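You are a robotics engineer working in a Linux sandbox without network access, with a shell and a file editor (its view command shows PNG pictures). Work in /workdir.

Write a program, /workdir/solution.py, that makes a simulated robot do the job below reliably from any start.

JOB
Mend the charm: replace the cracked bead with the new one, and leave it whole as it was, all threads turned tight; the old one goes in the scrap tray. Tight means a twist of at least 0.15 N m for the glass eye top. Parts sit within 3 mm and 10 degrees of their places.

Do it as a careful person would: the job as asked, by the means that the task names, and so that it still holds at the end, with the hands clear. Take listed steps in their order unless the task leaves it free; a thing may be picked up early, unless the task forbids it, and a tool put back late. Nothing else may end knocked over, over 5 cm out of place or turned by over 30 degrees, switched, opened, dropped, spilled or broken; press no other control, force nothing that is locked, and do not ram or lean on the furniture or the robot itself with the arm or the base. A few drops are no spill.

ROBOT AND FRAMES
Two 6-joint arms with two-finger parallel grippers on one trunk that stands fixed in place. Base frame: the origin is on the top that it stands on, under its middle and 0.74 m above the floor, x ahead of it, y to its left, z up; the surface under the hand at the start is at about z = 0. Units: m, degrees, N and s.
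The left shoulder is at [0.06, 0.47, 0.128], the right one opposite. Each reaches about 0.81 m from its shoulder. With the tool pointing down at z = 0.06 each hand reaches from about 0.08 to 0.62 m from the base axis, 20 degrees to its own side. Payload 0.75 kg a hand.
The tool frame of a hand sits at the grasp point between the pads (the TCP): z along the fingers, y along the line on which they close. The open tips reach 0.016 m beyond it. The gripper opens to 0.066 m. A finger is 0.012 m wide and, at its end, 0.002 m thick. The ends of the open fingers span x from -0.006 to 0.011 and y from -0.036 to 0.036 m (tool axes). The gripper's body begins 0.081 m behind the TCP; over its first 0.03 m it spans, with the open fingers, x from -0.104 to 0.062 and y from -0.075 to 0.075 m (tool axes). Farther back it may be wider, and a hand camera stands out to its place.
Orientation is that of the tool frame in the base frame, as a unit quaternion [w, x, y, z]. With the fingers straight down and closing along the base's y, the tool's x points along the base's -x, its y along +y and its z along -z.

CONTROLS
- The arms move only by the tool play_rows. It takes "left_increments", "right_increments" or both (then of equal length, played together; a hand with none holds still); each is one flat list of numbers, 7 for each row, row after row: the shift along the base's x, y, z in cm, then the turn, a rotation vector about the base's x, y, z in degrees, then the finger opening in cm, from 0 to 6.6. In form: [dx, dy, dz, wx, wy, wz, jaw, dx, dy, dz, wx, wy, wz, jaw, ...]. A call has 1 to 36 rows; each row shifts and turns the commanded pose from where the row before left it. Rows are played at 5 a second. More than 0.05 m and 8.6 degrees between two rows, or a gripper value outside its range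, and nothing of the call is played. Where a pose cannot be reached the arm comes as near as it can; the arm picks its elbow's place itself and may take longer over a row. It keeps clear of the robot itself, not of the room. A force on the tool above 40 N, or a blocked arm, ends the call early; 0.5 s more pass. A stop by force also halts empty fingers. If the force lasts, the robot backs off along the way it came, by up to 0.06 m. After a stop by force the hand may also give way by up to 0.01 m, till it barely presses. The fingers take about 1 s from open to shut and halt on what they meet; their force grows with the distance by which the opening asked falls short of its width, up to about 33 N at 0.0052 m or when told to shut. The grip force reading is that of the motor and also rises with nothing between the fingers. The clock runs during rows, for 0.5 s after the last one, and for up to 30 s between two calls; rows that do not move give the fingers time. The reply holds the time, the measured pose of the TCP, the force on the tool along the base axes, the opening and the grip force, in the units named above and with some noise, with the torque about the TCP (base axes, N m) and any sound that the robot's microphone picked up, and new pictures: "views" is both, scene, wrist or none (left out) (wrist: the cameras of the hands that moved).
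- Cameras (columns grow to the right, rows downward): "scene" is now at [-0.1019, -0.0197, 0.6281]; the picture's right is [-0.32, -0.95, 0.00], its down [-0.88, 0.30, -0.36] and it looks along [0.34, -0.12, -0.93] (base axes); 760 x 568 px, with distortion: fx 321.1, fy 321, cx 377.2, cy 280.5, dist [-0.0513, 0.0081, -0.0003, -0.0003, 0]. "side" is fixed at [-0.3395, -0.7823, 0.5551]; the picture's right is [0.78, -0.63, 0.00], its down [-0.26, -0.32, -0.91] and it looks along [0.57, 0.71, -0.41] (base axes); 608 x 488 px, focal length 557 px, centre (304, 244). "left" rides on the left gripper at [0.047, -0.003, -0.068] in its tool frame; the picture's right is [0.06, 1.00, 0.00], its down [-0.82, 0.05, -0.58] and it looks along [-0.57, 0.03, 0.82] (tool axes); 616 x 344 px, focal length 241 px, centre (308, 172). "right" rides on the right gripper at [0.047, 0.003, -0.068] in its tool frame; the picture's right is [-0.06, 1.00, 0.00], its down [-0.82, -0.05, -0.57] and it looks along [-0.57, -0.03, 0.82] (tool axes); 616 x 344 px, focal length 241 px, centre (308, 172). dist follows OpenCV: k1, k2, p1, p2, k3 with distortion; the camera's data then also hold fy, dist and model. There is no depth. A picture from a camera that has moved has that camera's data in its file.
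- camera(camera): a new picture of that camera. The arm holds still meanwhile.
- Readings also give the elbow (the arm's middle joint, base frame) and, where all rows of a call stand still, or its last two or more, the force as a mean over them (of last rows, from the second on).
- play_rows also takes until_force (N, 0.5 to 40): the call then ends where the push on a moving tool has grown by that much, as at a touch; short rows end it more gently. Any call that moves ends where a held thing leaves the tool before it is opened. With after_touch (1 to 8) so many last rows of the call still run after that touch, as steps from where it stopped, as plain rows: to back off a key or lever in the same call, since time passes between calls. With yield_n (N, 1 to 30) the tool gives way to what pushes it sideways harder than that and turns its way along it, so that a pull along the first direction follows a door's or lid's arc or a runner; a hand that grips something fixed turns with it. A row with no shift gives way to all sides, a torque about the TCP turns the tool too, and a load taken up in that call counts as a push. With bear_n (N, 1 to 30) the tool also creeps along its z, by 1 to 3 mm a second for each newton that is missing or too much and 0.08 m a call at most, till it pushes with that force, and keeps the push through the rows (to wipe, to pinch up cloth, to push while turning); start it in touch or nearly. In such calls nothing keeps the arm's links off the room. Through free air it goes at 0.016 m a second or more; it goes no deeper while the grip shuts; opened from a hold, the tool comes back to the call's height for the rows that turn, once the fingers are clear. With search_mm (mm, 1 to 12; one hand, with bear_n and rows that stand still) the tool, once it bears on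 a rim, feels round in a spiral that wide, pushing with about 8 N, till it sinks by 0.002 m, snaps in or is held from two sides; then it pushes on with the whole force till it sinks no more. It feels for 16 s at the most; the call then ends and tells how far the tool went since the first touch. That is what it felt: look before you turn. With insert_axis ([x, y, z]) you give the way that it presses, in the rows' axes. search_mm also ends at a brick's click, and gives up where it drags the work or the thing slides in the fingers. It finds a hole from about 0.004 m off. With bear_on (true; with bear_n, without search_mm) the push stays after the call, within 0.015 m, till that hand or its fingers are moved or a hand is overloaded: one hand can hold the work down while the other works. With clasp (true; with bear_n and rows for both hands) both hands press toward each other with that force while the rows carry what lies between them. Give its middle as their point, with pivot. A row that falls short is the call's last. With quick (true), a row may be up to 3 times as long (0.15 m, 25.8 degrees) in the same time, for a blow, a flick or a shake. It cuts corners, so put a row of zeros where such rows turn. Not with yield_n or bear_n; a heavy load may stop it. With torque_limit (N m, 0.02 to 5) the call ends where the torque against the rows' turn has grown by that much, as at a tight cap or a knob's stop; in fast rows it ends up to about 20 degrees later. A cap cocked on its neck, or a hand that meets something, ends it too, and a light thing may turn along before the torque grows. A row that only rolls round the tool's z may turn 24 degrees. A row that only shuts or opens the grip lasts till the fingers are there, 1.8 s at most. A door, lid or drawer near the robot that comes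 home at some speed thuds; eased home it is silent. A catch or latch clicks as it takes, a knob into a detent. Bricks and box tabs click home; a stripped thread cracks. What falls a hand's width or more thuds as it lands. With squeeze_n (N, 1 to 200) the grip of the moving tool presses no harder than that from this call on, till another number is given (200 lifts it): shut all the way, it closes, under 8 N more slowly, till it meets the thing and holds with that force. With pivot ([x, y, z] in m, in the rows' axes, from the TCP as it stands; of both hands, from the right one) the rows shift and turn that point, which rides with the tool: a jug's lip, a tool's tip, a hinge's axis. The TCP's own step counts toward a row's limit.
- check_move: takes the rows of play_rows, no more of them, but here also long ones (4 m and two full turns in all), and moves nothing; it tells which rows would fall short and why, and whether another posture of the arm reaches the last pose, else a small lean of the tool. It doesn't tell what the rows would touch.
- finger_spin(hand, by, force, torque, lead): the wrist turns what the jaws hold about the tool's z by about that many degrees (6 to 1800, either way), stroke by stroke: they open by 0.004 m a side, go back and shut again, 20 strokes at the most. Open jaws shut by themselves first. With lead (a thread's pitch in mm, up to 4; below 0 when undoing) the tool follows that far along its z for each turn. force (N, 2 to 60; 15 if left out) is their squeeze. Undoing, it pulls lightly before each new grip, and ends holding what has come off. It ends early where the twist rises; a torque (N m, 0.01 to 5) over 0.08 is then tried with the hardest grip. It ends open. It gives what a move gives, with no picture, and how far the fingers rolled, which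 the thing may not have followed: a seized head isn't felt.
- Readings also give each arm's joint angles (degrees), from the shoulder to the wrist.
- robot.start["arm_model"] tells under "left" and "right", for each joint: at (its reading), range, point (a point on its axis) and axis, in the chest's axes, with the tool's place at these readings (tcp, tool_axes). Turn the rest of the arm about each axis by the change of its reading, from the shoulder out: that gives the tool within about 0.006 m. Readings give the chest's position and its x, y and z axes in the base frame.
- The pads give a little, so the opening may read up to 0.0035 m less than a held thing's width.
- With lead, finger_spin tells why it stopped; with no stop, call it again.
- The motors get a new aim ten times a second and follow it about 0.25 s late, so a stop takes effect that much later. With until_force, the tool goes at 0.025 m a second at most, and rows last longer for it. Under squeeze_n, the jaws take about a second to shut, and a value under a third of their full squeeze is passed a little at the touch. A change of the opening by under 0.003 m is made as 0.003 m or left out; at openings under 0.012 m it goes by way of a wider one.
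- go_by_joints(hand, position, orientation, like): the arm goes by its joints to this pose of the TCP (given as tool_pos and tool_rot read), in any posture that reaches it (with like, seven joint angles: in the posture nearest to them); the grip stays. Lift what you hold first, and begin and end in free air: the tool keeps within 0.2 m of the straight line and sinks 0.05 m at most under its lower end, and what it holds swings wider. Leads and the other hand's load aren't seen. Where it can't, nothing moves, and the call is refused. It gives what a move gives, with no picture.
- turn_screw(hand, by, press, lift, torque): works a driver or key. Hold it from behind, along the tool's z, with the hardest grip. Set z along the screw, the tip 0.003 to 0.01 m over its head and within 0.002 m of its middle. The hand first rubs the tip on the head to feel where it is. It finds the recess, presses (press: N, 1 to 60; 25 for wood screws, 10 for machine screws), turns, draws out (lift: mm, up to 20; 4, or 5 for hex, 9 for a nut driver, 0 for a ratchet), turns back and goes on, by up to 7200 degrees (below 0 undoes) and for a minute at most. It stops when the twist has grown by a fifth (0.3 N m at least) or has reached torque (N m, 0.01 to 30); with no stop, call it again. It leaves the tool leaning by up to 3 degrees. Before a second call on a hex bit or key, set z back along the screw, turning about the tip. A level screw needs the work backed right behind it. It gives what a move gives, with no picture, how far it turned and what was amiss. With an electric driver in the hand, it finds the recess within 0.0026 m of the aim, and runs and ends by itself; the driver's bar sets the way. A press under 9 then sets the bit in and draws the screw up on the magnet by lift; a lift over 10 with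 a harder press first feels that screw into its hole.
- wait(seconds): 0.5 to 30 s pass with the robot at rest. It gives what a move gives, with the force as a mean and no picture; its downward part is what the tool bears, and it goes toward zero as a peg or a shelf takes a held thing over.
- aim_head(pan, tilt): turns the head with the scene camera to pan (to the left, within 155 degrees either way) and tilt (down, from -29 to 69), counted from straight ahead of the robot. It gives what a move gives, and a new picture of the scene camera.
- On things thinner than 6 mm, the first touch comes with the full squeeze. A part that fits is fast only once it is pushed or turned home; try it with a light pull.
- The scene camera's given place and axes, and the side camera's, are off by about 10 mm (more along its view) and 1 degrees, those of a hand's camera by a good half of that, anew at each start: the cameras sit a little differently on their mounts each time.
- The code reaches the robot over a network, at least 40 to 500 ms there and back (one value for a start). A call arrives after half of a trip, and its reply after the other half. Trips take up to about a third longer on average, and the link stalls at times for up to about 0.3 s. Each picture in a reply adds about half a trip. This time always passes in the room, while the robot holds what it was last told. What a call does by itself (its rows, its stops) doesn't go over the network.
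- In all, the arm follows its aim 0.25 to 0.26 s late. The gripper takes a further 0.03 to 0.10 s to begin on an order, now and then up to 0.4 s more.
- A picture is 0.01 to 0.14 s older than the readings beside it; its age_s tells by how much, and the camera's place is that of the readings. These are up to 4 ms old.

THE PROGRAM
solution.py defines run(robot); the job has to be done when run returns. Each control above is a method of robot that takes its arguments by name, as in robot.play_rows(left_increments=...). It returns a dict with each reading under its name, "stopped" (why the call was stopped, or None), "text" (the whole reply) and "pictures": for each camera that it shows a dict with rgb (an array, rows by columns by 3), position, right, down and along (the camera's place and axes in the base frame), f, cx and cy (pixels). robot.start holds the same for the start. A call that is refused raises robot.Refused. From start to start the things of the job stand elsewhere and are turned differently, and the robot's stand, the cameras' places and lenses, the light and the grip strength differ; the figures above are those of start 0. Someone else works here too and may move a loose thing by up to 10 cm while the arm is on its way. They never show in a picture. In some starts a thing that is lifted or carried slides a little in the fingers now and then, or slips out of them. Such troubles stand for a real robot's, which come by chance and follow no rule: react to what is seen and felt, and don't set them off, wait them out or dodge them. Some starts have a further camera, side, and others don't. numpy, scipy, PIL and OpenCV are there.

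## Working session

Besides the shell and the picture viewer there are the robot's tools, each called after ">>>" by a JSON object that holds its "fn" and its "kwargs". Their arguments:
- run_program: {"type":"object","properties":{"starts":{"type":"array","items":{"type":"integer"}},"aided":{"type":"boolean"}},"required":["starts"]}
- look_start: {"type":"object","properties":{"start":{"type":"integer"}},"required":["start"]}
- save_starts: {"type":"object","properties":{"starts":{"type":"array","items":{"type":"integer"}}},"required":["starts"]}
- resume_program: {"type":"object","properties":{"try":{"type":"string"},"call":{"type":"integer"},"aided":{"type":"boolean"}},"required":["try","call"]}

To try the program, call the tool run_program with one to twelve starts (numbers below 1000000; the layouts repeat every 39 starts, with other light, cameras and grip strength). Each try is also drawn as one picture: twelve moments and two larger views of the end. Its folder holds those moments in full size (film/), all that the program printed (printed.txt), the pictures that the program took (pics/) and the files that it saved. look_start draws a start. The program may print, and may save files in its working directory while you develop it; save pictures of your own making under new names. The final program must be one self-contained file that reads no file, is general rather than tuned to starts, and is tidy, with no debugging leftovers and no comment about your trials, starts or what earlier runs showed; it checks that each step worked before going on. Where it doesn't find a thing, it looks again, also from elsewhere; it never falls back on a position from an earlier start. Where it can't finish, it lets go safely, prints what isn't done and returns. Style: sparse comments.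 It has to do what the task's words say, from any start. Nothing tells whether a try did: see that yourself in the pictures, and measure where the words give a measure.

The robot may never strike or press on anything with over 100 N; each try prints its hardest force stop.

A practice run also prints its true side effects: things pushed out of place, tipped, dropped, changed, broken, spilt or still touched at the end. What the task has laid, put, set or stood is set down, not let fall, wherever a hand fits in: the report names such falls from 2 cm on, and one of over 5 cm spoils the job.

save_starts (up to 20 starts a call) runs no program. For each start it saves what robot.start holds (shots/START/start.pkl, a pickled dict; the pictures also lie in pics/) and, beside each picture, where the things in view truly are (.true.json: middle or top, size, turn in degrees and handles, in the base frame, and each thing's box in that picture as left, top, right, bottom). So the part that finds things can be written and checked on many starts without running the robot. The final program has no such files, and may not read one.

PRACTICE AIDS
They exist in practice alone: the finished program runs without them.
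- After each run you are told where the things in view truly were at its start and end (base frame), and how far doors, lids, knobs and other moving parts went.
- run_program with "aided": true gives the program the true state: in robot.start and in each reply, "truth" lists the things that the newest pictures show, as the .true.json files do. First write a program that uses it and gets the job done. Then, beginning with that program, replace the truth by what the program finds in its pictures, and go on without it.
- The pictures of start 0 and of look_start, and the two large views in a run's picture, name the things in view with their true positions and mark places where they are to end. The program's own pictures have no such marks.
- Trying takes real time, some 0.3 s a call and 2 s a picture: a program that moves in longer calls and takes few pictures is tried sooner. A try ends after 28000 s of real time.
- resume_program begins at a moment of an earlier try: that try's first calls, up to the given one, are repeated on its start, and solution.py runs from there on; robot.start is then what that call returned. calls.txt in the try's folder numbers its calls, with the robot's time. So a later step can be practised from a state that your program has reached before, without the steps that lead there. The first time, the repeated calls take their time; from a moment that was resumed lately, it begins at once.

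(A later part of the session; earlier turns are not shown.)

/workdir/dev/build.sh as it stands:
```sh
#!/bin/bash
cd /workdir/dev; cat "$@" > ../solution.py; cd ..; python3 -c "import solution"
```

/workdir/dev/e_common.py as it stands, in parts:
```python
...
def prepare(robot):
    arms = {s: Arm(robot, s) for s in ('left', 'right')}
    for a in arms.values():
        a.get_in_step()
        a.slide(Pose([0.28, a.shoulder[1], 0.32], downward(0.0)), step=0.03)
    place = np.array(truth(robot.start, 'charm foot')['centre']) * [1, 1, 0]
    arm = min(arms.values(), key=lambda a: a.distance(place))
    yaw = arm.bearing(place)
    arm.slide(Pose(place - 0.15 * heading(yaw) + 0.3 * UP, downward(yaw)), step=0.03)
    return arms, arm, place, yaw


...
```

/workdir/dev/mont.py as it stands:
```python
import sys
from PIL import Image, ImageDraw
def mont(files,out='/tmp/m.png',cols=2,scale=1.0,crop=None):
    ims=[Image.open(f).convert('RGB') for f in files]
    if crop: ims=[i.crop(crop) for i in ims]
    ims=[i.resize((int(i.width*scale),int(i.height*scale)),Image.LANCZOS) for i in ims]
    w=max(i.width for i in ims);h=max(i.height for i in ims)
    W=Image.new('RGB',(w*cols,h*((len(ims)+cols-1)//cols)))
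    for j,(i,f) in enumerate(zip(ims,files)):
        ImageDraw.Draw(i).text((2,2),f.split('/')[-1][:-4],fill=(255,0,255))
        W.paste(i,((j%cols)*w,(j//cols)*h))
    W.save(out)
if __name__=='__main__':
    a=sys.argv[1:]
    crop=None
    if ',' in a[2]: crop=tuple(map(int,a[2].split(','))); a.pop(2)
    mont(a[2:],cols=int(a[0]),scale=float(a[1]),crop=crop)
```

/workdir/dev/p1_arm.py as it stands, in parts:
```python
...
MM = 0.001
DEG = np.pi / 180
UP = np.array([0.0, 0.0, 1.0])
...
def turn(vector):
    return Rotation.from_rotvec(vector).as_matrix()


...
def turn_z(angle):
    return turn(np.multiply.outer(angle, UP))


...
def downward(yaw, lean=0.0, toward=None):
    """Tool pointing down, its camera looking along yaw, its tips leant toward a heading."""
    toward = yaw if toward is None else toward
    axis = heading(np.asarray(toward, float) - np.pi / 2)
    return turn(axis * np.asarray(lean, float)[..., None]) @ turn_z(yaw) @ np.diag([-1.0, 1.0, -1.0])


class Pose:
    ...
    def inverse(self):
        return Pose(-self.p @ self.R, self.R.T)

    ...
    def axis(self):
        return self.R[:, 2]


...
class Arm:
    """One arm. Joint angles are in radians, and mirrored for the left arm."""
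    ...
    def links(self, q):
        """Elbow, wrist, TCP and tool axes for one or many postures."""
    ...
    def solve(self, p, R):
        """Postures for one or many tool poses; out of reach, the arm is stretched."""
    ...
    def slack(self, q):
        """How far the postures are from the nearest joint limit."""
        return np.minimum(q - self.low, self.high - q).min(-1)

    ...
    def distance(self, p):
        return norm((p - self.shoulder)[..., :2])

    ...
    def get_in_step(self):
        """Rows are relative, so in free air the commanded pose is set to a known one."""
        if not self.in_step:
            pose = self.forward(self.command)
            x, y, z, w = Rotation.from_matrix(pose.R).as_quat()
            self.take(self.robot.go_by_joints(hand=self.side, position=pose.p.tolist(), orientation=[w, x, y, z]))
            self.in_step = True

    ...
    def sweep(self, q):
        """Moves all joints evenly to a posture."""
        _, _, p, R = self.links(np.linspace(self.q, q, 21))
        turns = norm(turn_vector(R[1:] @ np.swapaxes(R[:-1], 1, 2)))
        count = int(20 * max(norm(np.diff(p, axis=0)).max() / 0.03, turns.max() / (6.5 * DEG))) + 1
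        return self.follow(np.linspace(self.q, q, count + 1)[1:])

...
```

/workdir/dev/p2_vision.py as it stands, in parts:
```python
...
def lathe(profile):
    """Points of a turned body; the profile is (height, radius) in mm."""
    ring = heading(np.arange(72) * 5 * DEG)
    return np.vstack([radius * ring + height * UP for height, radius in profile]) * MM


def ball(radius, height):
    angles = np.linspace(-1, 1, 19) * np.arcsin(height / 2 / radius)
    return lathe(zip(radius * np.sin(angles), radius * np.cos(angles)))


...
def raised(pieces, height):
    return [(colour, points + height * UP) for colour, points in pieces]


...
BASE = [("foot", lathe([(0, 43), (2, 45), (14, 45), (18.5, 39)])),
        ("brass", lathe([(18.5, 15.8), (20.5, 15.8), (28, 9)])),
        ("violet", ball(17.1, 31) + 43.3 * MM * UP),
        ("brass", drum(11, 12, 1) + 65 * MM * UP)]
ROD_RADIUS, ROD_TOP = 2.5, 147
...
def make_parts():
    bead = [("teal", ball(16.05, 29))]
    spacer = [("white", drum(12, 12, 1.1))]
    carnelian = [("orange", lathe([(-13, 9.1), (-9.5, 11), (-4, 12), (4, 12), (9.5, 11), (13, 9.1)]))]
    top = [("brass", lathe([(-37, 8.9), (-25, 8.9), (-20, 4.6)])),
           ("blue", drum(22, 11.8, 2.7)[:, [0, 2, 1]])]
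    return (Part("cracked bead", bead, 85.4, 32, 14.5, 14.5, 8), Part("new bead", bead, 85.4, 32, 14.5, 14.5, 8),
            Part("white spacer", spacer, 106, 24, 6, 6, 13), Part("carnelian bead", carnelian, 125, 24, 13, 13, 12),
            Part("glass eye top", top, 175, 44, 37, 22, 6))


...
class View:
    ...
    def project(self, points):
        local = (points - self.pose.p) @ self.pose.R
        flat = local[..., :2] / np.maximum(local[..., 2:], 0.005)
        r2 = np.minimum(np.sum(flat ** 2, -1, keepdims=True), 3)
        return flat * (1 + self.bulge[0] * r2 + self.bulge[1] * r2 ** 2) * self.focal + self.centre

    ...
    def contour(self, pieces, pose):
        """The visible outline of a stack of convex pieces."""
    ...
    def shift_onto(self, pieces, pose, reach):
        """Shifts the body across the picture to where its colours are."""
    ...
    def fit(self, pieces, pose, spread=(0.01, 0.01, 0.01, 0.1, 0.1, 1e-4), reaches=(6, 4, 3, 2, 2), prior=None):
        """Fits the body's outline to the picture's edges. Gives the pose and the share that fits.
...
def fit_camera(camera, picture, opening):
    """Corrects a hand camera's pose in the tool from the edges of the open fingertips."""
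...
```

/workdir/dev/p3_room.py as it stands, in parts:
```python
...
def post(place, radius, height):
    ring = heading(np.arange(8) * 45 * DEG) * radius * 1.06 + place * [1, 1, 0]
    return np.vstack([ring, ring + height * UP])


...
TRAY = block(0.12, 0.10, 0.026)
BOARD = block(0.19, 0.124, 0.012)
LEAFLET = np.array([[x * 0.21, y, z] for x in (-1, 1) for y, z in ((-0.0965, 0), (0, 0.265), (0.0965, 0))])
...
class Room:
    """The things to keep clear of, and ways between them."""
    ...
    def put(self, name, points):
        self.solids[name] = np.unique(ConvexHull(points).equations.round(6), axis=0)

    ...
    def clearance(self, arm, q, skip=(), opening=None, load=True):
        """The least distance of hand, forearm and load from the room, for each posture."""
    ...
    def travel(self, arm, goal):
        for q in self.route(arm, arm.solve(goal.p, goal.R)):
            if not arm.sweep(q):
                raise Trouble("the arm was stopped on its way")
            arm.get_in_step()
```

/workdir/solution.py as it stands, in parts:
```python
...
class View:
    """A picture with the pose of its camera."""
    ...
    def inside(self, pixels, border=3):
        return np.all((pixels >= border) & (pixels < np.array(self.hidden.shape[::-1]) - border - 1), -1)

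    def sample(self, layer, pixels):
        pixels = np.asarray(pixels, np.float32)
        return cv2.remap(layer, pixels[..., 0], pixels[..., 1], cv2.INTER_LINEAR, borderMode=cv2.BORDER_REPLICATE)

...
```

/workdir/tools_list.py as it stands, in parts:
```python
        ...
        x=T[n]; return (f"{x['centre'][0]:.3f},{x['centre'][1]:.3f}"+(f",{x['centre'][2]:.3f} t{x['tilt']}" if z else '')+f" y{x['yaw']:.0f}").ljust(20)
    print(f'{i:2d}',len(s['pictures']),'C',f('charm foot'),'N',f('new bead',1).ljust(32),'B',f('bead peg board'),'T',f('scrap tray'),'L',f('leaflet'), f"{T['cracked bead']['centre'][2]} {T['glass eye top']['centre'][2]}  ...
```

```bash
cd /workdir; cat > dev/p4_calib.py <<'E'


# ---------------------------------------------------------------- calibration

def stack(parts, top_known=False):
    """The pieces of the charm with these parts on its rod."""
    pieces, height = list(BASE), 0.071
    for part in parts:
        pieces += raised(part.pieces, part.seat)
        height = part.seat + part.above
    if height < ROD_TOP * MM:
        pieces.append(("brass", lathe([(height / MM, ROD_RADIUS), (ROD_TOP, ROD_RADIUS)])))
    else:
        pieces[-1] = ("unknown", ball(24.5, 48) + (parts[-1].seat + 2 * MM) * UP)
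    return pieces


def fit_joints(arm, mount, sights, guess, doubt):
    """Finds joint offsets and the camera's tilt that make all sights show one upright charm."""
    tips, middle = np.array([0.004, 0, 0.01]), 0.09 * UP
    reads = np.array([read for read, _ in sights])
    points = np.array([seen(middle) for _, seen in sights])
    axes = np.array([seen.axis for _, seen in sights])

    def camera(x):
        return Pose(tips, turn(x[6:9])) @ Pose(-tips) @ mount

    def misfit(x):
        _, _, p, R = arm.links(reads + x[:6])
        places = p + np.einsum("kij,kj->ki", R, camera(x)(points)) - np.r_[x[9:], 0] - middle
        leans = R @ camera(x).R @ axes[..., None]
        return np.r_[places.ravel() / (0.8 * MM), leans[:, :2].ravel() / (0.4 * DEG),
                     x[:6] / (2 * DEG), x[6:9] / (0.6 * DEG), (x[9:] - guess[:2]) / doubt]

    x = least_squares(misfit, np.r_[arm.offset, np.zeros(3), guess[:2]], loss="soft_l1", x_scale=0.01).x
    arm.offset, arm.camera = x[:6], camera(x)
    return np.r_[x[9:], 0], np.abs(misfit(x)[:5 * len(sights)]).max()


def calibrate(arm, shots, pieces, guess, doubt):
    """Calibrates an arm from pictures of the charm. Gives the charm's place, or None."""
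    brightest = dict(shots[0][0], rgb=np.max([picture["rgb"] for picture, _, _ in shots], 0))
    mount, share = fit_camera(arm.camera, brightest, shots[0][2])
    if share < 0.6:
        mount = arm.camera
    arm.camera, place = mount, guess
    for reach in (40, 6):
        sights = []
        for picture, read, opening in shots:
            view = arm.view(picture, read + arm.offset, opening)
            pose, share = view.fit(pieces, view.shift_onto(pieces, Pose(place), reach), reaches=(8, 6, 4, 3, 2, 2))
            note("  view", (pose.p - place) / MM, pose.axis[:2] / DEG, share)
            if share > 0.55:
                sights.append((read, view.pose.inverse() @ pose))
        if len(sights) < 3:
            return None
        place, worst = fit_joints(arm, mount, sights, guess, doubt)
        note("joints", arm.offset / DEG, place / MM, worst)
    return place if worst < 8 else None
E
cat > dev/d_note.py <<'E'


import pickle, time
np.set_printoptions(suppress=True, linewidth=200, precision=1)
def note(*a):
    print(*[('%.2f' % x) if isinstance(x, (float, np.floating)) else x for x in a])

def truth(r, n):
    t = r.get('truth') or []; t = t['things'] if isinstance(t, dict) else t
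    f = [x for x in t if x['name'] == n and 'centre' in x]
    return f[0] if f else None

def tr(r, n):
    t = truth(r, n)
    return (t['centre'], t['yaw'], t['tilt']) if t else None

def draw(view, items, name, k=2):
    im = cv2.resize(view.image.astype(np.uint8), None, fx=k, fy=k, interpolation=cv2.INTER_CUBIC)
    for pieces, pose in items:
        spots, _ = view.contour(pieces, pose)
        for a in view.project(spots):
            cv2.circle(im, tuple(np.round(((a + 0.5) * k - 0.5) * 8).astype(int)), 6, (0, 255, 0), -1, shift=3)
    cv2.imwrite(name, im[..., ::-1])
E
cat > dev/e5.py <<'E'

def fits(room, arm, pose, margin=0.015):
    q = arm.solve(pose.p, pose.R)
    return arm.slack(q) > 3 * DEG and room.clearance(arm, q)[0] > margin

def viewpoint(room, arm, target, spot, roll=0, leans=(0, 10, 20, 30, 40, 50, -15)):
    bearing = arm.bearing(target)
    for lean in leans:
        R = downward(bearing - roll * DEG, lean * DEG, bearing)
        pose = Pose(target - R @ spot, R)
        if fits(room, arm, pose):
            return pose

def run(robot):
    arms = [Arm(robot, s) for s in ('left', 'right')]
    room = Room(arms)
    homes = {a: Pose([0.28, a.shoulder[1], 0.33], downward(0.0)) for a in arms}
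    for a in arms:
        a.get_in_step()
        a.sweep(a.solve(a.pose.p * [1, 1, 0] + 0.325 * UP, a.pose.R))
        a.sweep(a.solve(homes[a].p, homes[a].R))
    r = robot.aim_head(pan=0, tilt=69)
    log = dict(scene=r, start=robot.start, views=[])
    T = lambda n: truth(r, n) or truth(robot.start, n)
    def pose_of(n):
        t = T(n); return Pose(np.array(t['centre']) * [1, 1, 0], turn_z(t['yaw'] * DEG))
    for n, shape in (('scrap tray', TRAY), ('bead peg board', BOARD), ('leaflet', LEAFLET)):
        if T(n): room.put(n, pose_of(n)(shape))
        else: print('no', n)
    place = pose_of('charm foot').p
    room.put('foot', post(place, 0.045, 0.02)); room.put('charm', post(place, 0.023, 0.197))
    bead = np.array(T('new bead')['centre']); tray = pose_of('scrap tray').p
    room.put('new', post(bead, 0.016, bead[2] + 0.016))
    cracked, new, spacer, carn, top = make_parts()
    pieces = stack([cracked, spacer, carn, top])
    doubt = 0.02
    def keep(arm, tag):
        pic = arm.picture()
        log['views'].append(dict(tag=tag, side=arm.side, pic=pic, read=arm.read.copy(), offset=arm.offset.copy(), cam=(arm.camera.p, arm.camera.R), opening=arm.opening, truth=arm.reply['truth']))
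        return pic
    for arm in sorted(arms, key=lambda a: a.distance(place)):
        shots = []
        for spot, roll, first in [((-90, 0, 180), 0, 1), ((-50, 35, 160), 20, 0), ((-20, 0, 158), -60, 0), ((-20, 0, 158), 60, 0), ((-50, 0, 152), 0, 0)]:
            pose = viewpoint(room, arm, place + 0.09 * UP, np.array(spot) * MM, roll, (0, 10, 20, 30, 40, 50)[first:])
            if pose is None: print('no view', spot); continue
            room.travel(arm, pose)
            shots.append((keep(arm, 'cal'), arm.read.copy(), arm.opening))
        found = calibrate(arm, shots, pieces, place, doubt); doubt = 0.004
        print(arm.side, found)
        if arm is min(arms, key=lambda a: a.distance(bead)):
            for spot, roll in [((-10, 0, 140), 0), ((3, 0, 60), 0), ((3, 0, 60), 90), ((3, 0, 60), -90), ((3, 0, 60), 165)]:
                pose = viewpoint(room, arm, bead, np.array(spot) * MM, roll)
                if pose is None: print('no bead view', spot, roll); continue
                room.travel(arm, pose); keep(arm, 'bead')
        if arm is min(arms, key=lambda a: a.distance(tray)):
            pose = viewpoint(room, arm, tray, np.array((-30, 0, 140)) * MM)
            if pose is None: print('no tray view')
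            else: room.travel(arm, pose); keep(arm, 'tray')
        room.travel(arm, homes[arm])
    pickle.dump(log, open('log.pkl', 'wb'))
E
dev/build.sh p1_arm.py p2_vision.py p3_room.py p4_calib.py d_note.py e5.py
```

```text
(no output)
```

>>> {"fn": "run_program", "kwargs": {"starts": [6,24,35], "aided": true}}

```text
start 6: the program ran to its end; ended at 88 s after 40 calls; force stops 0; side effects: none; picture: runs/011_start6/film.png
truly, at the start (base frame, m): charm foot middle [0.216, -0.04, 0.074], turned -103.0 degrees; amethyst bead middle [0.216, -0.04, 0.044], turned -103.0 degrees; brass spacer middle [0.216, -0.04, 0.065], turned -103.0 degrees; new bead middle [-0.006, -0.342, 0.016], turned 52.0 degrees; white spacer middle [0.216, -0.04, 0.106], turned -103.0 degrees; carnelian bead middle [0.216, -0.04, 0.125], turned -103.0 degrees; glass eye top middle [0.216, -0.04, 0.167], turned -103.0 degrees; cracked bead middle [0.216, -0.04, 0.085], turned -103.0 degrees; scrap tray top [0.215, 0.202, 0.004], turned -93.0 degrees; leaflet middle [0.416, 0.05, 0.133], turned -85.0 degrees; scrap tray middle [0.215, 0.202, 0.013], turned -93.0 degrees; bead peg board middle [0.099, -0.259, 0.011], turned -95.0 degrees
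truly, at the end (base frame, m): charm foot middle [0.216, -0.04, 0.074], turned -103.0 degrees; amethyst bead middle [0.216, -0.04, 0.044], turned -103.0 degrees; brass spacer middle [0.216, -0.04, 0.065], turned -103.0 degrees; new bead middle [-0.006, -0.342, 0.016], turned 52.0 degrees; white spacer middle [0.216, -0.04, 0.106], turned -103.0 degrees; carnelian bead middle [0.216, -0.04, 0.125], turned -103.0 degrees; glass eye top middle [0.216, -0.04, 0.167], turned -103.0 degrees; cracked bead middle [0.216, -0.04, 0.085], turned -103.0 degrees; scrap tray top [0.215, 0.202, 0.004], turned -93.0 degrees; sealed bead pot middle [0.51, 0.45, 0.039], turned -90.0 degrees; sealed bead pot middle [0.5, -0.54, 0.039], turned -90.0 degrees; sealed bead pot middle [0.52, -0.45, 0.039], turned -90.0 degrees; scrap tray middle [0.215, 0.202, 0.013], turned -93.0 degrees; bead peg board middle [0.099, -0.259, 0.011], turned -95.0 degrees
  view [-10.8  18.7   4.7] [-0.5 -2.5] 0.89
  view [-10.2  15.8   2.1] [ 0.1 -2.7] 0.88
  view [-7.2 15.3  2.1] [ 0.5 -2.9] 0.94
  view [-7.4 14.3  1.9] [ 0.1 -2. ] 0.91
  view [-8.8 17.   2.2] [ 0.  -2.9] 0.87
joints [-0.1  0.8 -1.1 -1.2  2.5  3.5] [213.9 -40.8   0. ] 2.62
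  view [ 0.4  2.3 -0.6] [-0.1 -0.1] 0.90
  view [-0.5  0.5 -0.7] [ 0.  -0.2] 0.88
  view [ 0.4 -0.8  0.1] [ 0.2 -0.1] 0.93
  view [-0.5 -0.9  1.2] [-0.2  0.2] 0.92
  view [ 0.3  0.7 -0.4] [-0.1 -0.3] 0.88
joints [-0.1  0.8 -1.1 -1.1  2.6  3.4] [213.8 -40.7   0. ] 2.70
right [ 0.2 -0.   0. ]
no bead view (3, 0, 60) 165
  view [  2.3 -16.6   1. ] [-1.   1.8] 0.86
  view [  0.9 -16.2  -1.8] [-1.3  2.1] 0.90
  view [ -3.  -15.2  -0.5] [-0.9  1.7] 0.87
  view [ -0.2 -17.5  -0.8] [-0.9  2.2] 0.89
  view [  0.7 -15.9  -1.5] [-1.3  1.8] 0.85
joints [ 1.1 -0.2 -0.5 -0.4  2.7  1.8] [215.1 -38.2   0. ] 1.80
  view [ 0.3 -1.6 -1.3] [-0.1 -0. ] 0.88
  view [ 0.3 -0.2 -0.9] [-0.   0.3] 0.92
  view [-0.2  0.1  0.6] [-0.2 -0. ] 0.89
  view [-0.1 -0.3 -0.3] [0.1 0.2] 0.88
  view [-0.1 -0.1  0. ] [-0.   0.1] 0.88
joints [ 1.1 -0.2 -0.5 -0.4  2.7  1.9] [215.  -38.2   0. ] 1.87
left [ 0.2 -0.   0. ]

start 24: the program ran to its end; ended at 94 s after 39 calls; force stops 0; side effects: none; picture: runs/011_start24/film.png
truly, at the start (base frame, m): charm foot middle [0.247, -0.202, 0.074], turned -86.0 degrees; amethyst bead middle [0.247, -0.202, 0.044], turned -86.0 degrees; brass spacer middle [0.247, -0.202, 0.065], turned -86.0 degrees; new bead middle [0.154, 0.049, 0.015], turned -95.0 degrees; white spacer middle [0.247, -0.202, 0.106], turned -86.0 degrees; carnelian bead middle [0.247, -0.202, 0.125], turned -86.0 degrees; glass eye top middle [0.247, -0.202, 0.167], turned -86.0 degrees; cracked bead middle [0.247, -0.202, 0.085], turned -86.0 degrees; scrap tray top [0.112, 0.243, 0.004], turned -81.0 degrees; sealed bead pot middle [0.46, 0.5, 0.039], turned -90.0 degrees; sealed bead pot middle [0.47, -0.4, 0.039], turned -90.0 degrees; sealed bead pot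 middle [0.45, -0.49, 0.039], turned -90.0 degrees; scrap tray middle [0.112, 0.243, 0.013], turned -81.0 degrees; leaflet middle [0.349, 0.109, 0.133], turned -105.0 degrees
truly, at the end (base frame, m): charm foot middle [0.247, -0.202, 0.074], turned -86.0 degrees; amethyst bead middle [0.247, -0.202, 0.044], turned -86.0 degrees; brass spacer middle [0.247, -0.202, 0.065], turned -86.0 degrees; new bead middle [0.154, 0.049, 0.015], turned -95.0 degrees; white spacer middle [0.247, -0.202, 0.106], turned -86.0 degrees; carnelian bead middle [0.247, -0.202, 0.125], turned -86.0 degrees; glass eye top middle [0.247, -0.202, 0.167], turned -86.0 degrees; cracked bead middle [0.247, -0.202, 0.085], turned -86.0 degrees; scrap tray top [0.112, 0.243, 0.004], turned -81.0 degrees; sealed bead pot middle [0.45, -0.49, 0.039], turned -90.0 degrees; sealed bead pot middle [0.46, 0.5, 0.039], turned -90.0 degrees; sealed bead pot middle [0.47, -0.4, 0.039], turned -90.0 degrees; scrap tray middle [0.112, 0.243, 0.013], turned -81.0 degrees; sealed bead pot middle [0.46, -0.74, 0.039], turned -90.0 degrees; leaflet middle [0.349, 0.109, 0.133], turned -105.0 degrees
no bead peg board
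  view [14.3  0.2 -4.5] [-3.8  1.8] 0.90
  view [11.6 -3.9 -4.8] [-3.   1.4] 0.91
  view [14.4 -6.5 -3.9] [-2.6  1.3] 0.93
  view [17.1 -2.8 -1.5] [-3.1  1.4] 0.92
  view [14.2 -2.4 -3.6] [-3.1  1.2] 0.90
joints [-0.3  1.1 -1.8  3.1  1.1  4.3] [ 246. -192.    0.] 2.33
  view [ 0.7  1.9 -0.4] [-0.1  0.1] 0.88
  view [ 0.1  0.3 -0.6] [-0.1 -0.1] 0.91
  view [-0.1 -0.9  0. ] [ 0.2 -0. ] 0.93
  view [-0.7 -0.3  0.2] [-0.   0.1] 0.92
  view [ 0.2  0.2 -0.5] [-0.  -0.1] 0.89
joints [-0.3  1.2 -2.   3.1  1.1  4.3] [ 246.4 -191.5    0. ] 2.43
right [ 0.2 -0.2  0. ]
no view (-20, 0, 158)
no view (-50, 0, 152)
  view [ -0.5  16.5 -11.9] [ 2.  -1.5] 0.88
  view [ -0.7  16.3 -11.1] [ 1.9 -1.5] 0.87
  view [ -1.6  16.3 -13.2] [ 2.1 -1.7] 0.80
joints [-0.9 -0.2 -0.6  1.1 -1.4  1.3] [ 246.8 -200.2    0. ] 1.29
  view [-0.1  0.   0.5] [0.  0.1] 0.88
  view [-0.   0.4  0.4] [ 0. -0.] 0.84
  view [ 0.2 -0.4 -1.3] [-0.1  0.1] 0.82
joints [-0.8 -0.2 -0.6  1.  -1.4  1.3] [ 246.8 -200.1    0. ] 1.75
left [ 0.2 -0.2  0. ]

start 35: the program crashed; ended at 8 s after 7 calls; force stops 0; side effects: none; picture: runs/011_start35/film.png
truly, at the start (base frame, m): charm foot middle [0.137, -0.074, 0.074], turned 97.0 degrees; amethyst bead middle [0.137, -0.074, 0.044], turned 97.0 degrees; brass spacer middle [0.137, -0.074, 0.065], turned 97.0 degrees; new bead middle [-0.078, 0.194, 0.016], turned 162.0 degrees; white spacer middle [0.137, -0.074, 0.106], turned 97.0 degrees; carnelian bead middle [0.137, -0.074, 0.125], turned 97.0 degrees; glass eye top middle [0.137, -0.074, 0.167], turned 97.0 degrees; cracked bead middle [0.137, -0.074, 0.085], turned 97.0 degrees; scrap tray top [-0.004, -0.157, 0.004], turned 79.0 degrees
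truly, at the end (base frame, m): charm foot middle [0.137, -0.074, 0.074], turned 97.0 degrees; amethyst bead middle [0.137, -0.074, 0.044], turned 97.0 degrees; brass spacer middle [0.137, -0.074, 0.065], turned 97.0 degrees; new bead middle [-0.078, 0.194, 0.016], turned 162.0 degrees; white spacer middle [0.137, -0.074, 0.106], turned 97.0 degrees; carnelian bead middle [0.137, -0.074, 0.125], turned 97.0 degrees; glass eye top middle [0.137, -0.074, 0.167], turned 97.0 degrees; cracked bead middle [0.137, -0.074, 0.085], turned 97.0 degrees; scrap tray top [-0.004, -0.157, 0.004], turned 79.0 degrees
no scrap tray
no bead peg board
no leaflet
Traceback (most recent call last):
  File "solution.py", line 765, in run
    bead = np.array(T('new bead')['centre']); tray = pose_of('scrap tray').p
                                                     ~~~~~~~^^^^^^^^^^^^^^
  File "solution.py", line 759, in pose_of
    t = T(n); return Pose(np.array(t['centre']) * [1, 1, 0], turn_z(t['yaw'] * DEG))
                                   ~^^^^^^^^^^
TypeError: 'NoneType' object is not subscriptable
```

```bash
cd /workdir; rm -f /tmp/m.png; ls runs/011_start35/pics runs/011_start6/pics | grep scene.png; python3 dev/mont.py 2 1.0 $(ls runs/011_start35/pics/*scene.png) $(ls runs/011_start6/pics/*scene.png | tail -1)  $(ls runs/011_start24/pics/*scene.png | tail -1)
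```

```text
000_scene.png
008_scene.png
000_scene.png
009_scene.png
```

View /tmp/m.png

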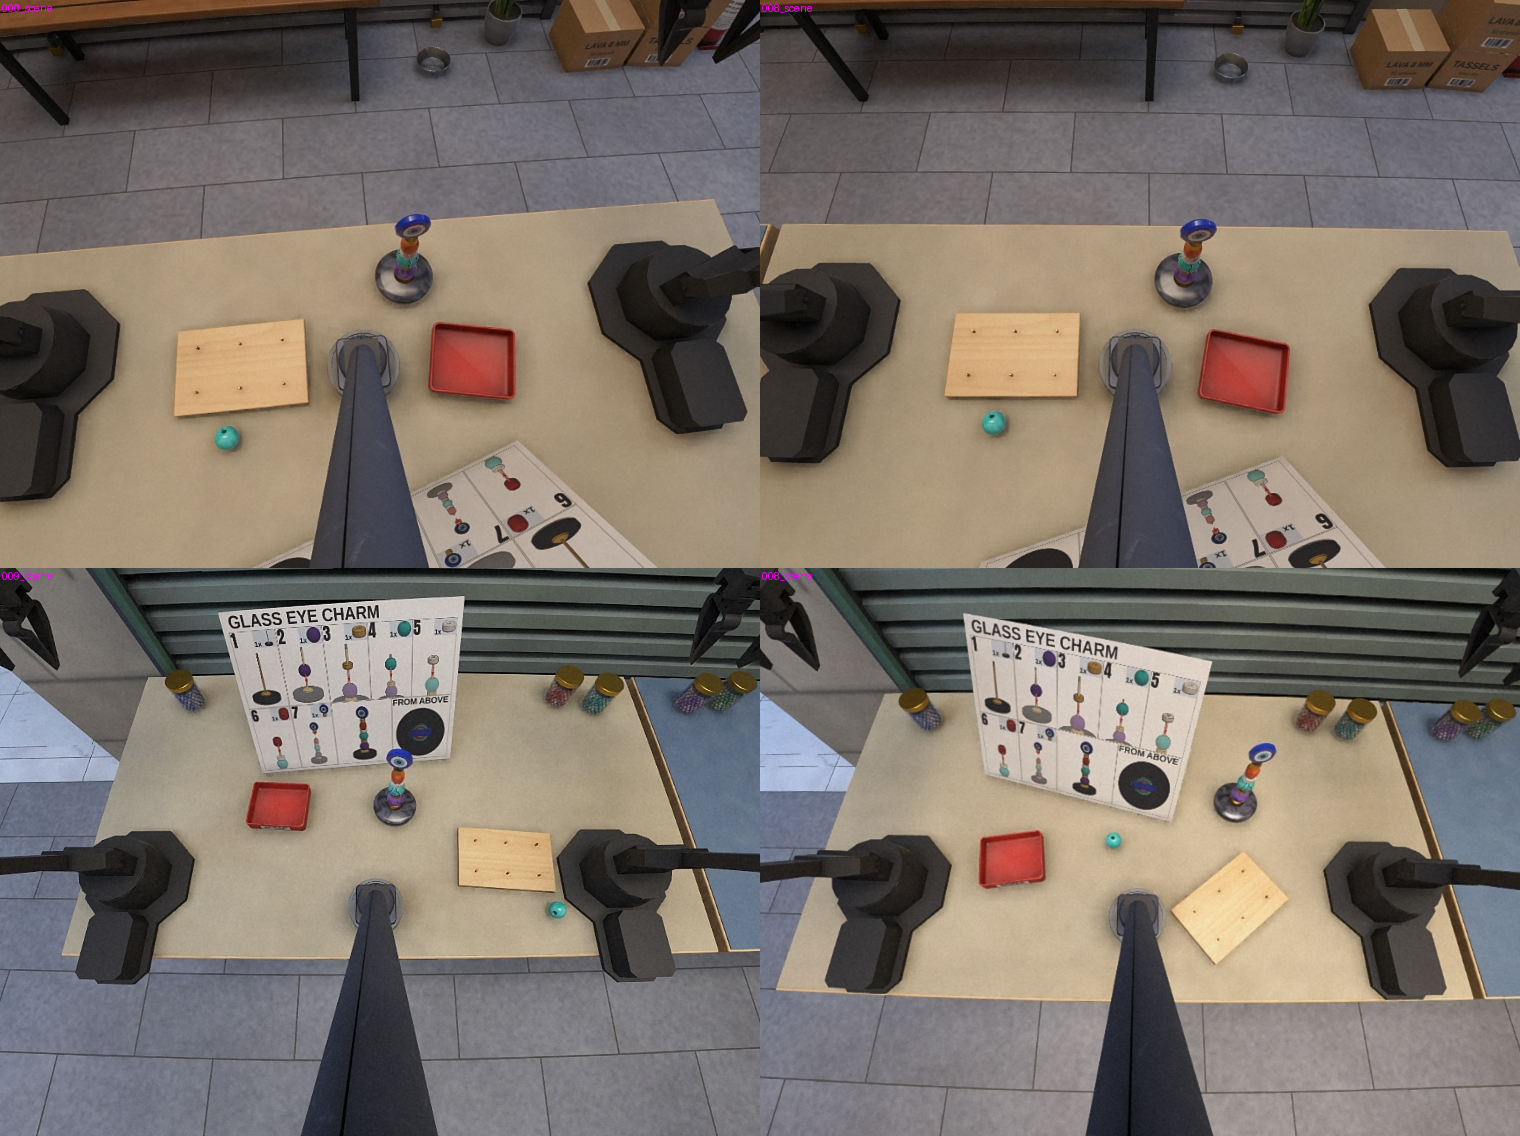

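```bash
cd /workdir; cat > dev/t_col.py <<'E'
import sys,pickle,json; sys.path.insert(0,'/workdir')
from solution import *
np.set_printoptions(precision=2)
for i in range(0,40):
    s=pickle.load(open(f'shots/{i}/start.pkl','rb')); v=View(s['pictures']['scene'])
    T={}
    for c in ['scene','left','right','side']:
        for x in json.load(open(f'shots/{i}/pics/000_{c}.true.json'))['things']:
            if 'centre' in x: T[x['name']]=x
    g=np.mgrid[-0.08:0.22:0.01,-0.33:0.33:0.01,0:1].reshape(3,-1).T
    px=v.project(g); c=v.sample(v.image,px[v.inside(px)][None])[0]; table=np.median(c,0)
    out=f'{i:2d} table {table.astype(int)}'
    for n,pts in (('leaflet',[[x,-0.0965*(1-t),0.265*t] for x in np.linspace(-.19,.19,20) for t in np.linspace(.05,.5,10)]),('bead peg board',[[x,y,0.012] for x in(-.06,0,.06) for y in (-.04,0,.04)]),('scrap tray',[[x,y,0.004] for x in(-.03,0,.03) for y in (-.02,0,.02)]),('new bead',None)):
        if n in T:
            P=Pose(np.array(T[n]['centre'])*[1,1,0 if pts else 1],turn_z(T[n]['yaw']*DEG)); px=v.project(P(np.array(pts or [[0,0,0.]])))
            if v.inside(px).any(): out+=f" {n[:6]} {np.median(v.sample(v.image,px[v.inside(px)][None])[0],0)/table}"
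    print(out)
E
python3 dev/t_col.py
```

```text
 0 table [200 185 155] leafle [1.08 1.12 1.3 ] scrap  [0.99 0.42 0.44] new be [0.38 0.88 1.02]
 1 table [226 203 165] leafle [0.91 0.93 1.03] bead p [1.05 1.04 0.95] scrap  [1.04 0.52 0.56] new be [0.98 1.   1.02]
 2 table [254 253 227] leafle [0.94 0.93 1.  ] bead p [1.   1.   1.01] scrap  [1.   0.57 0.61] new be [0.56 1.01 1.11]
 3 table [212 190 153] leafle [0.86 0.91 1.06] bead p [1.16 1.08 0.96] scrap  [1.06 0.48 0.51] new be [0.46 1.08 1.23]
 4 table [201 176 144] leafle [1.03 1.08 1.23] scrap  [1.02 0.41 0.43] new be [0.46 1.1  1.26]
 5 table [211 195 160] leafle [0.98 1.02 1.14] scrap  [1.   0.44 0.47] new be [0.32 0.85 0.94]
 6 table [186 173 148] leafle [0.81 0.83 0.97] bead p [1.16 1.04 0.88] scrap  [0.92 0.37 0.39] new be [1.   0.97 0.98]
 7 table [229 212 180] leafle [0.9  0.94 1.08] bead p [1.11 1.2  1.11] scrap  [1.  0.4 0.4] new be [0.58 0.96 1.03]
 8 table [184 171 145] leafle [1.08 1.13 1.28] new be [0.92 0.92 0.92]
 9 table [183 172 141] leafle [0.95 0.99 1.13] bead p [1.27 1.17 1.03] scrap  [1.03 0.43 0.45] new be [0.31 0.91 1.03]
10 table [197 181 151] leafle [0.89 0.92 1.04] bead p [1.14 1.17 1.13] scrap  [1.03 0.51 0.55] new be [0.41 1.03 1.16]
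11 table [193 187 156] leafle [0.84 0.89 1.07] bead p [1.16 1.04 0.92] scrap  [1.01 0.42 0.44] new be [0.42 1.05 1.24]
12 table [178 166 138] leafle [0.99 1.03 1.2 ] scrap  [1.02 0.45 0.49] new be [0.38 0.95 1.11]
13 table [225 213 171] leafle [0.82 0.85 0.96] bead p [1.1  1.03 0.9 ] scrap  [1.01 0.45 0.47] new be [0.51 1.03 1.16]
14 table [190 169 137] leafle [0.79 0.83 0.97] bead p [1.2  1.07 0.91] scrap  [1.   0.42 0.45] new be [0.34 1.03 1.18]
15 table [178 170 144] leafle [1.04 1.08 1.23] bead p [1.22 1.09 0.92] scrap  [1.02 0.48 0.51] new be [0.35 1.03 1.23]
16 table [208 192 155] leafle [0.89 0.95 1.16] scrap  [0.99 0.45 0.49] new be [0.42 1.09 1.31]
17 table [177 169 146] leafle [0.96 0.99 1.14] scrap  [0.96 0.42 0.44] new be [0.85 0.85 0.85]
18 table [191 170 136] leafle [0.88 0.92 1.05] bead p [1.17 1.08 0.93] scrap  [1.02 0.44 0.49] new be [0.35 0.84 0.98]
19 table [228 207 172] leafle [1.   1.04 1.17] bead p [1.07 1.1  1.03] new be [0.82 0.86 0.88]
20 table [214 189 147] leafle [0.86 0.9  1.01] bead p [1.11 1.01 0.86] scrap  [0.97 0.43 0.44] new be [0.45 0.73 0.76]
21 table [157 146 119] scrap  [0.99 0.37 0.4 ] new be [0.38 1.05 1.22]
22 table [220 200 167] leafle [0.93 0.96 1.1 ] bead p [1.16 1.14 1.01] scrap  [0.91 0.37 0.38] new be [0.44 1.1  1.26]
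23 table [187 175 149] leafle [0.86 0.88 0.98] bead p [1.07 0.96 0.8 ] scrap  [0.97 0.41 0.44] new be [0.36 0.88 1.  ]
24 table [202 181 150] leafle [0.98 1.01 1.16] scrap  [0.99 0.41 0.43] new be [0.41 1.08 1.25]
25 table [189 186 160] leafle [0.85 0.9  1.08] bead p [1.19 1.04 0.9 ] scrap  [1.02 0.4  0.43] new be [0.59 1.2  1.38]
26 table [195 176 144] leafle [0.76 0.79 0.9 ] bead p [1.3  1.25 1.15] scrap  [1.04 0.48 0.5 ] new be [0.4  1.04 1.17]
27 table [193 182 155] leafle [0.86 0.93 1.08] bead p [1.12 1.01 0.85] scrap  [1.02 0.44 0.48] new be [0.42 1.1  1.28]
28 table [210 194 160] leafle [0.94 0.97 1.11] bead p [1.15 1.14 1.05] scrap  [1.04 0.42 0.44] new be [0.47 1.09 1.21]
29 table [234 211 174] leafle [0.85 0.88 1.  ] bead p [1.08 1.06 0.96] scrap  [1.01 0.42 0.44] new be [0.44 0.83 0.9 ]
30 table [222 209 175] leafle [0.9  0.96 1.12] bead p [1.11 1.02 0.88] scrap  [0.97 0.39 0.41] new be [0.42 1.04 1.21]
31 table [217 195 163] new be [0.44 0.83 0.87]
32 table [169 154 133] leafle [1.07 1.12 1.28] new be [0.49 1.09 1.21]
33 table [191 175 139] leafle [0.89 0.93 1.07] bead p [1.21 1.14 1.01] scrap  [1.04 0.43 0.47] new be [0.94 0.94 0.94]
34 table [216 201 170] leafle [0.9  0.94 1.08] bead p [1.14 1.01 0.85] scrap  [1.02 0.44 0.47] new be [0.68 1.19 1.35]
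35 table [172 151 123] new be [0.43 1.05 1.19]
36 table [202 185 150] leafle [1.04 1.08 1.23] bead p [1.22 1.13 0.97] new be [0.52 0.99 1.11]
37 table [214 204 174] leafle [0.91 0.95 1.08] bead p [1.16 1.06 0.91] scrap  [1.01 0.45 0.48] new be [0.41 1.07 1.25]
38 table [186 171 141] leafle [0.92 0.96 1.11] bead p [1.15 1.1  0.98] scrap  [0.99 0.4  0.42] new be [0.33 0.76 0.89]
39 table [197 188 157] scrap  [0.99 0.41 0.44] new be [0.36 0.82 0.95]
```

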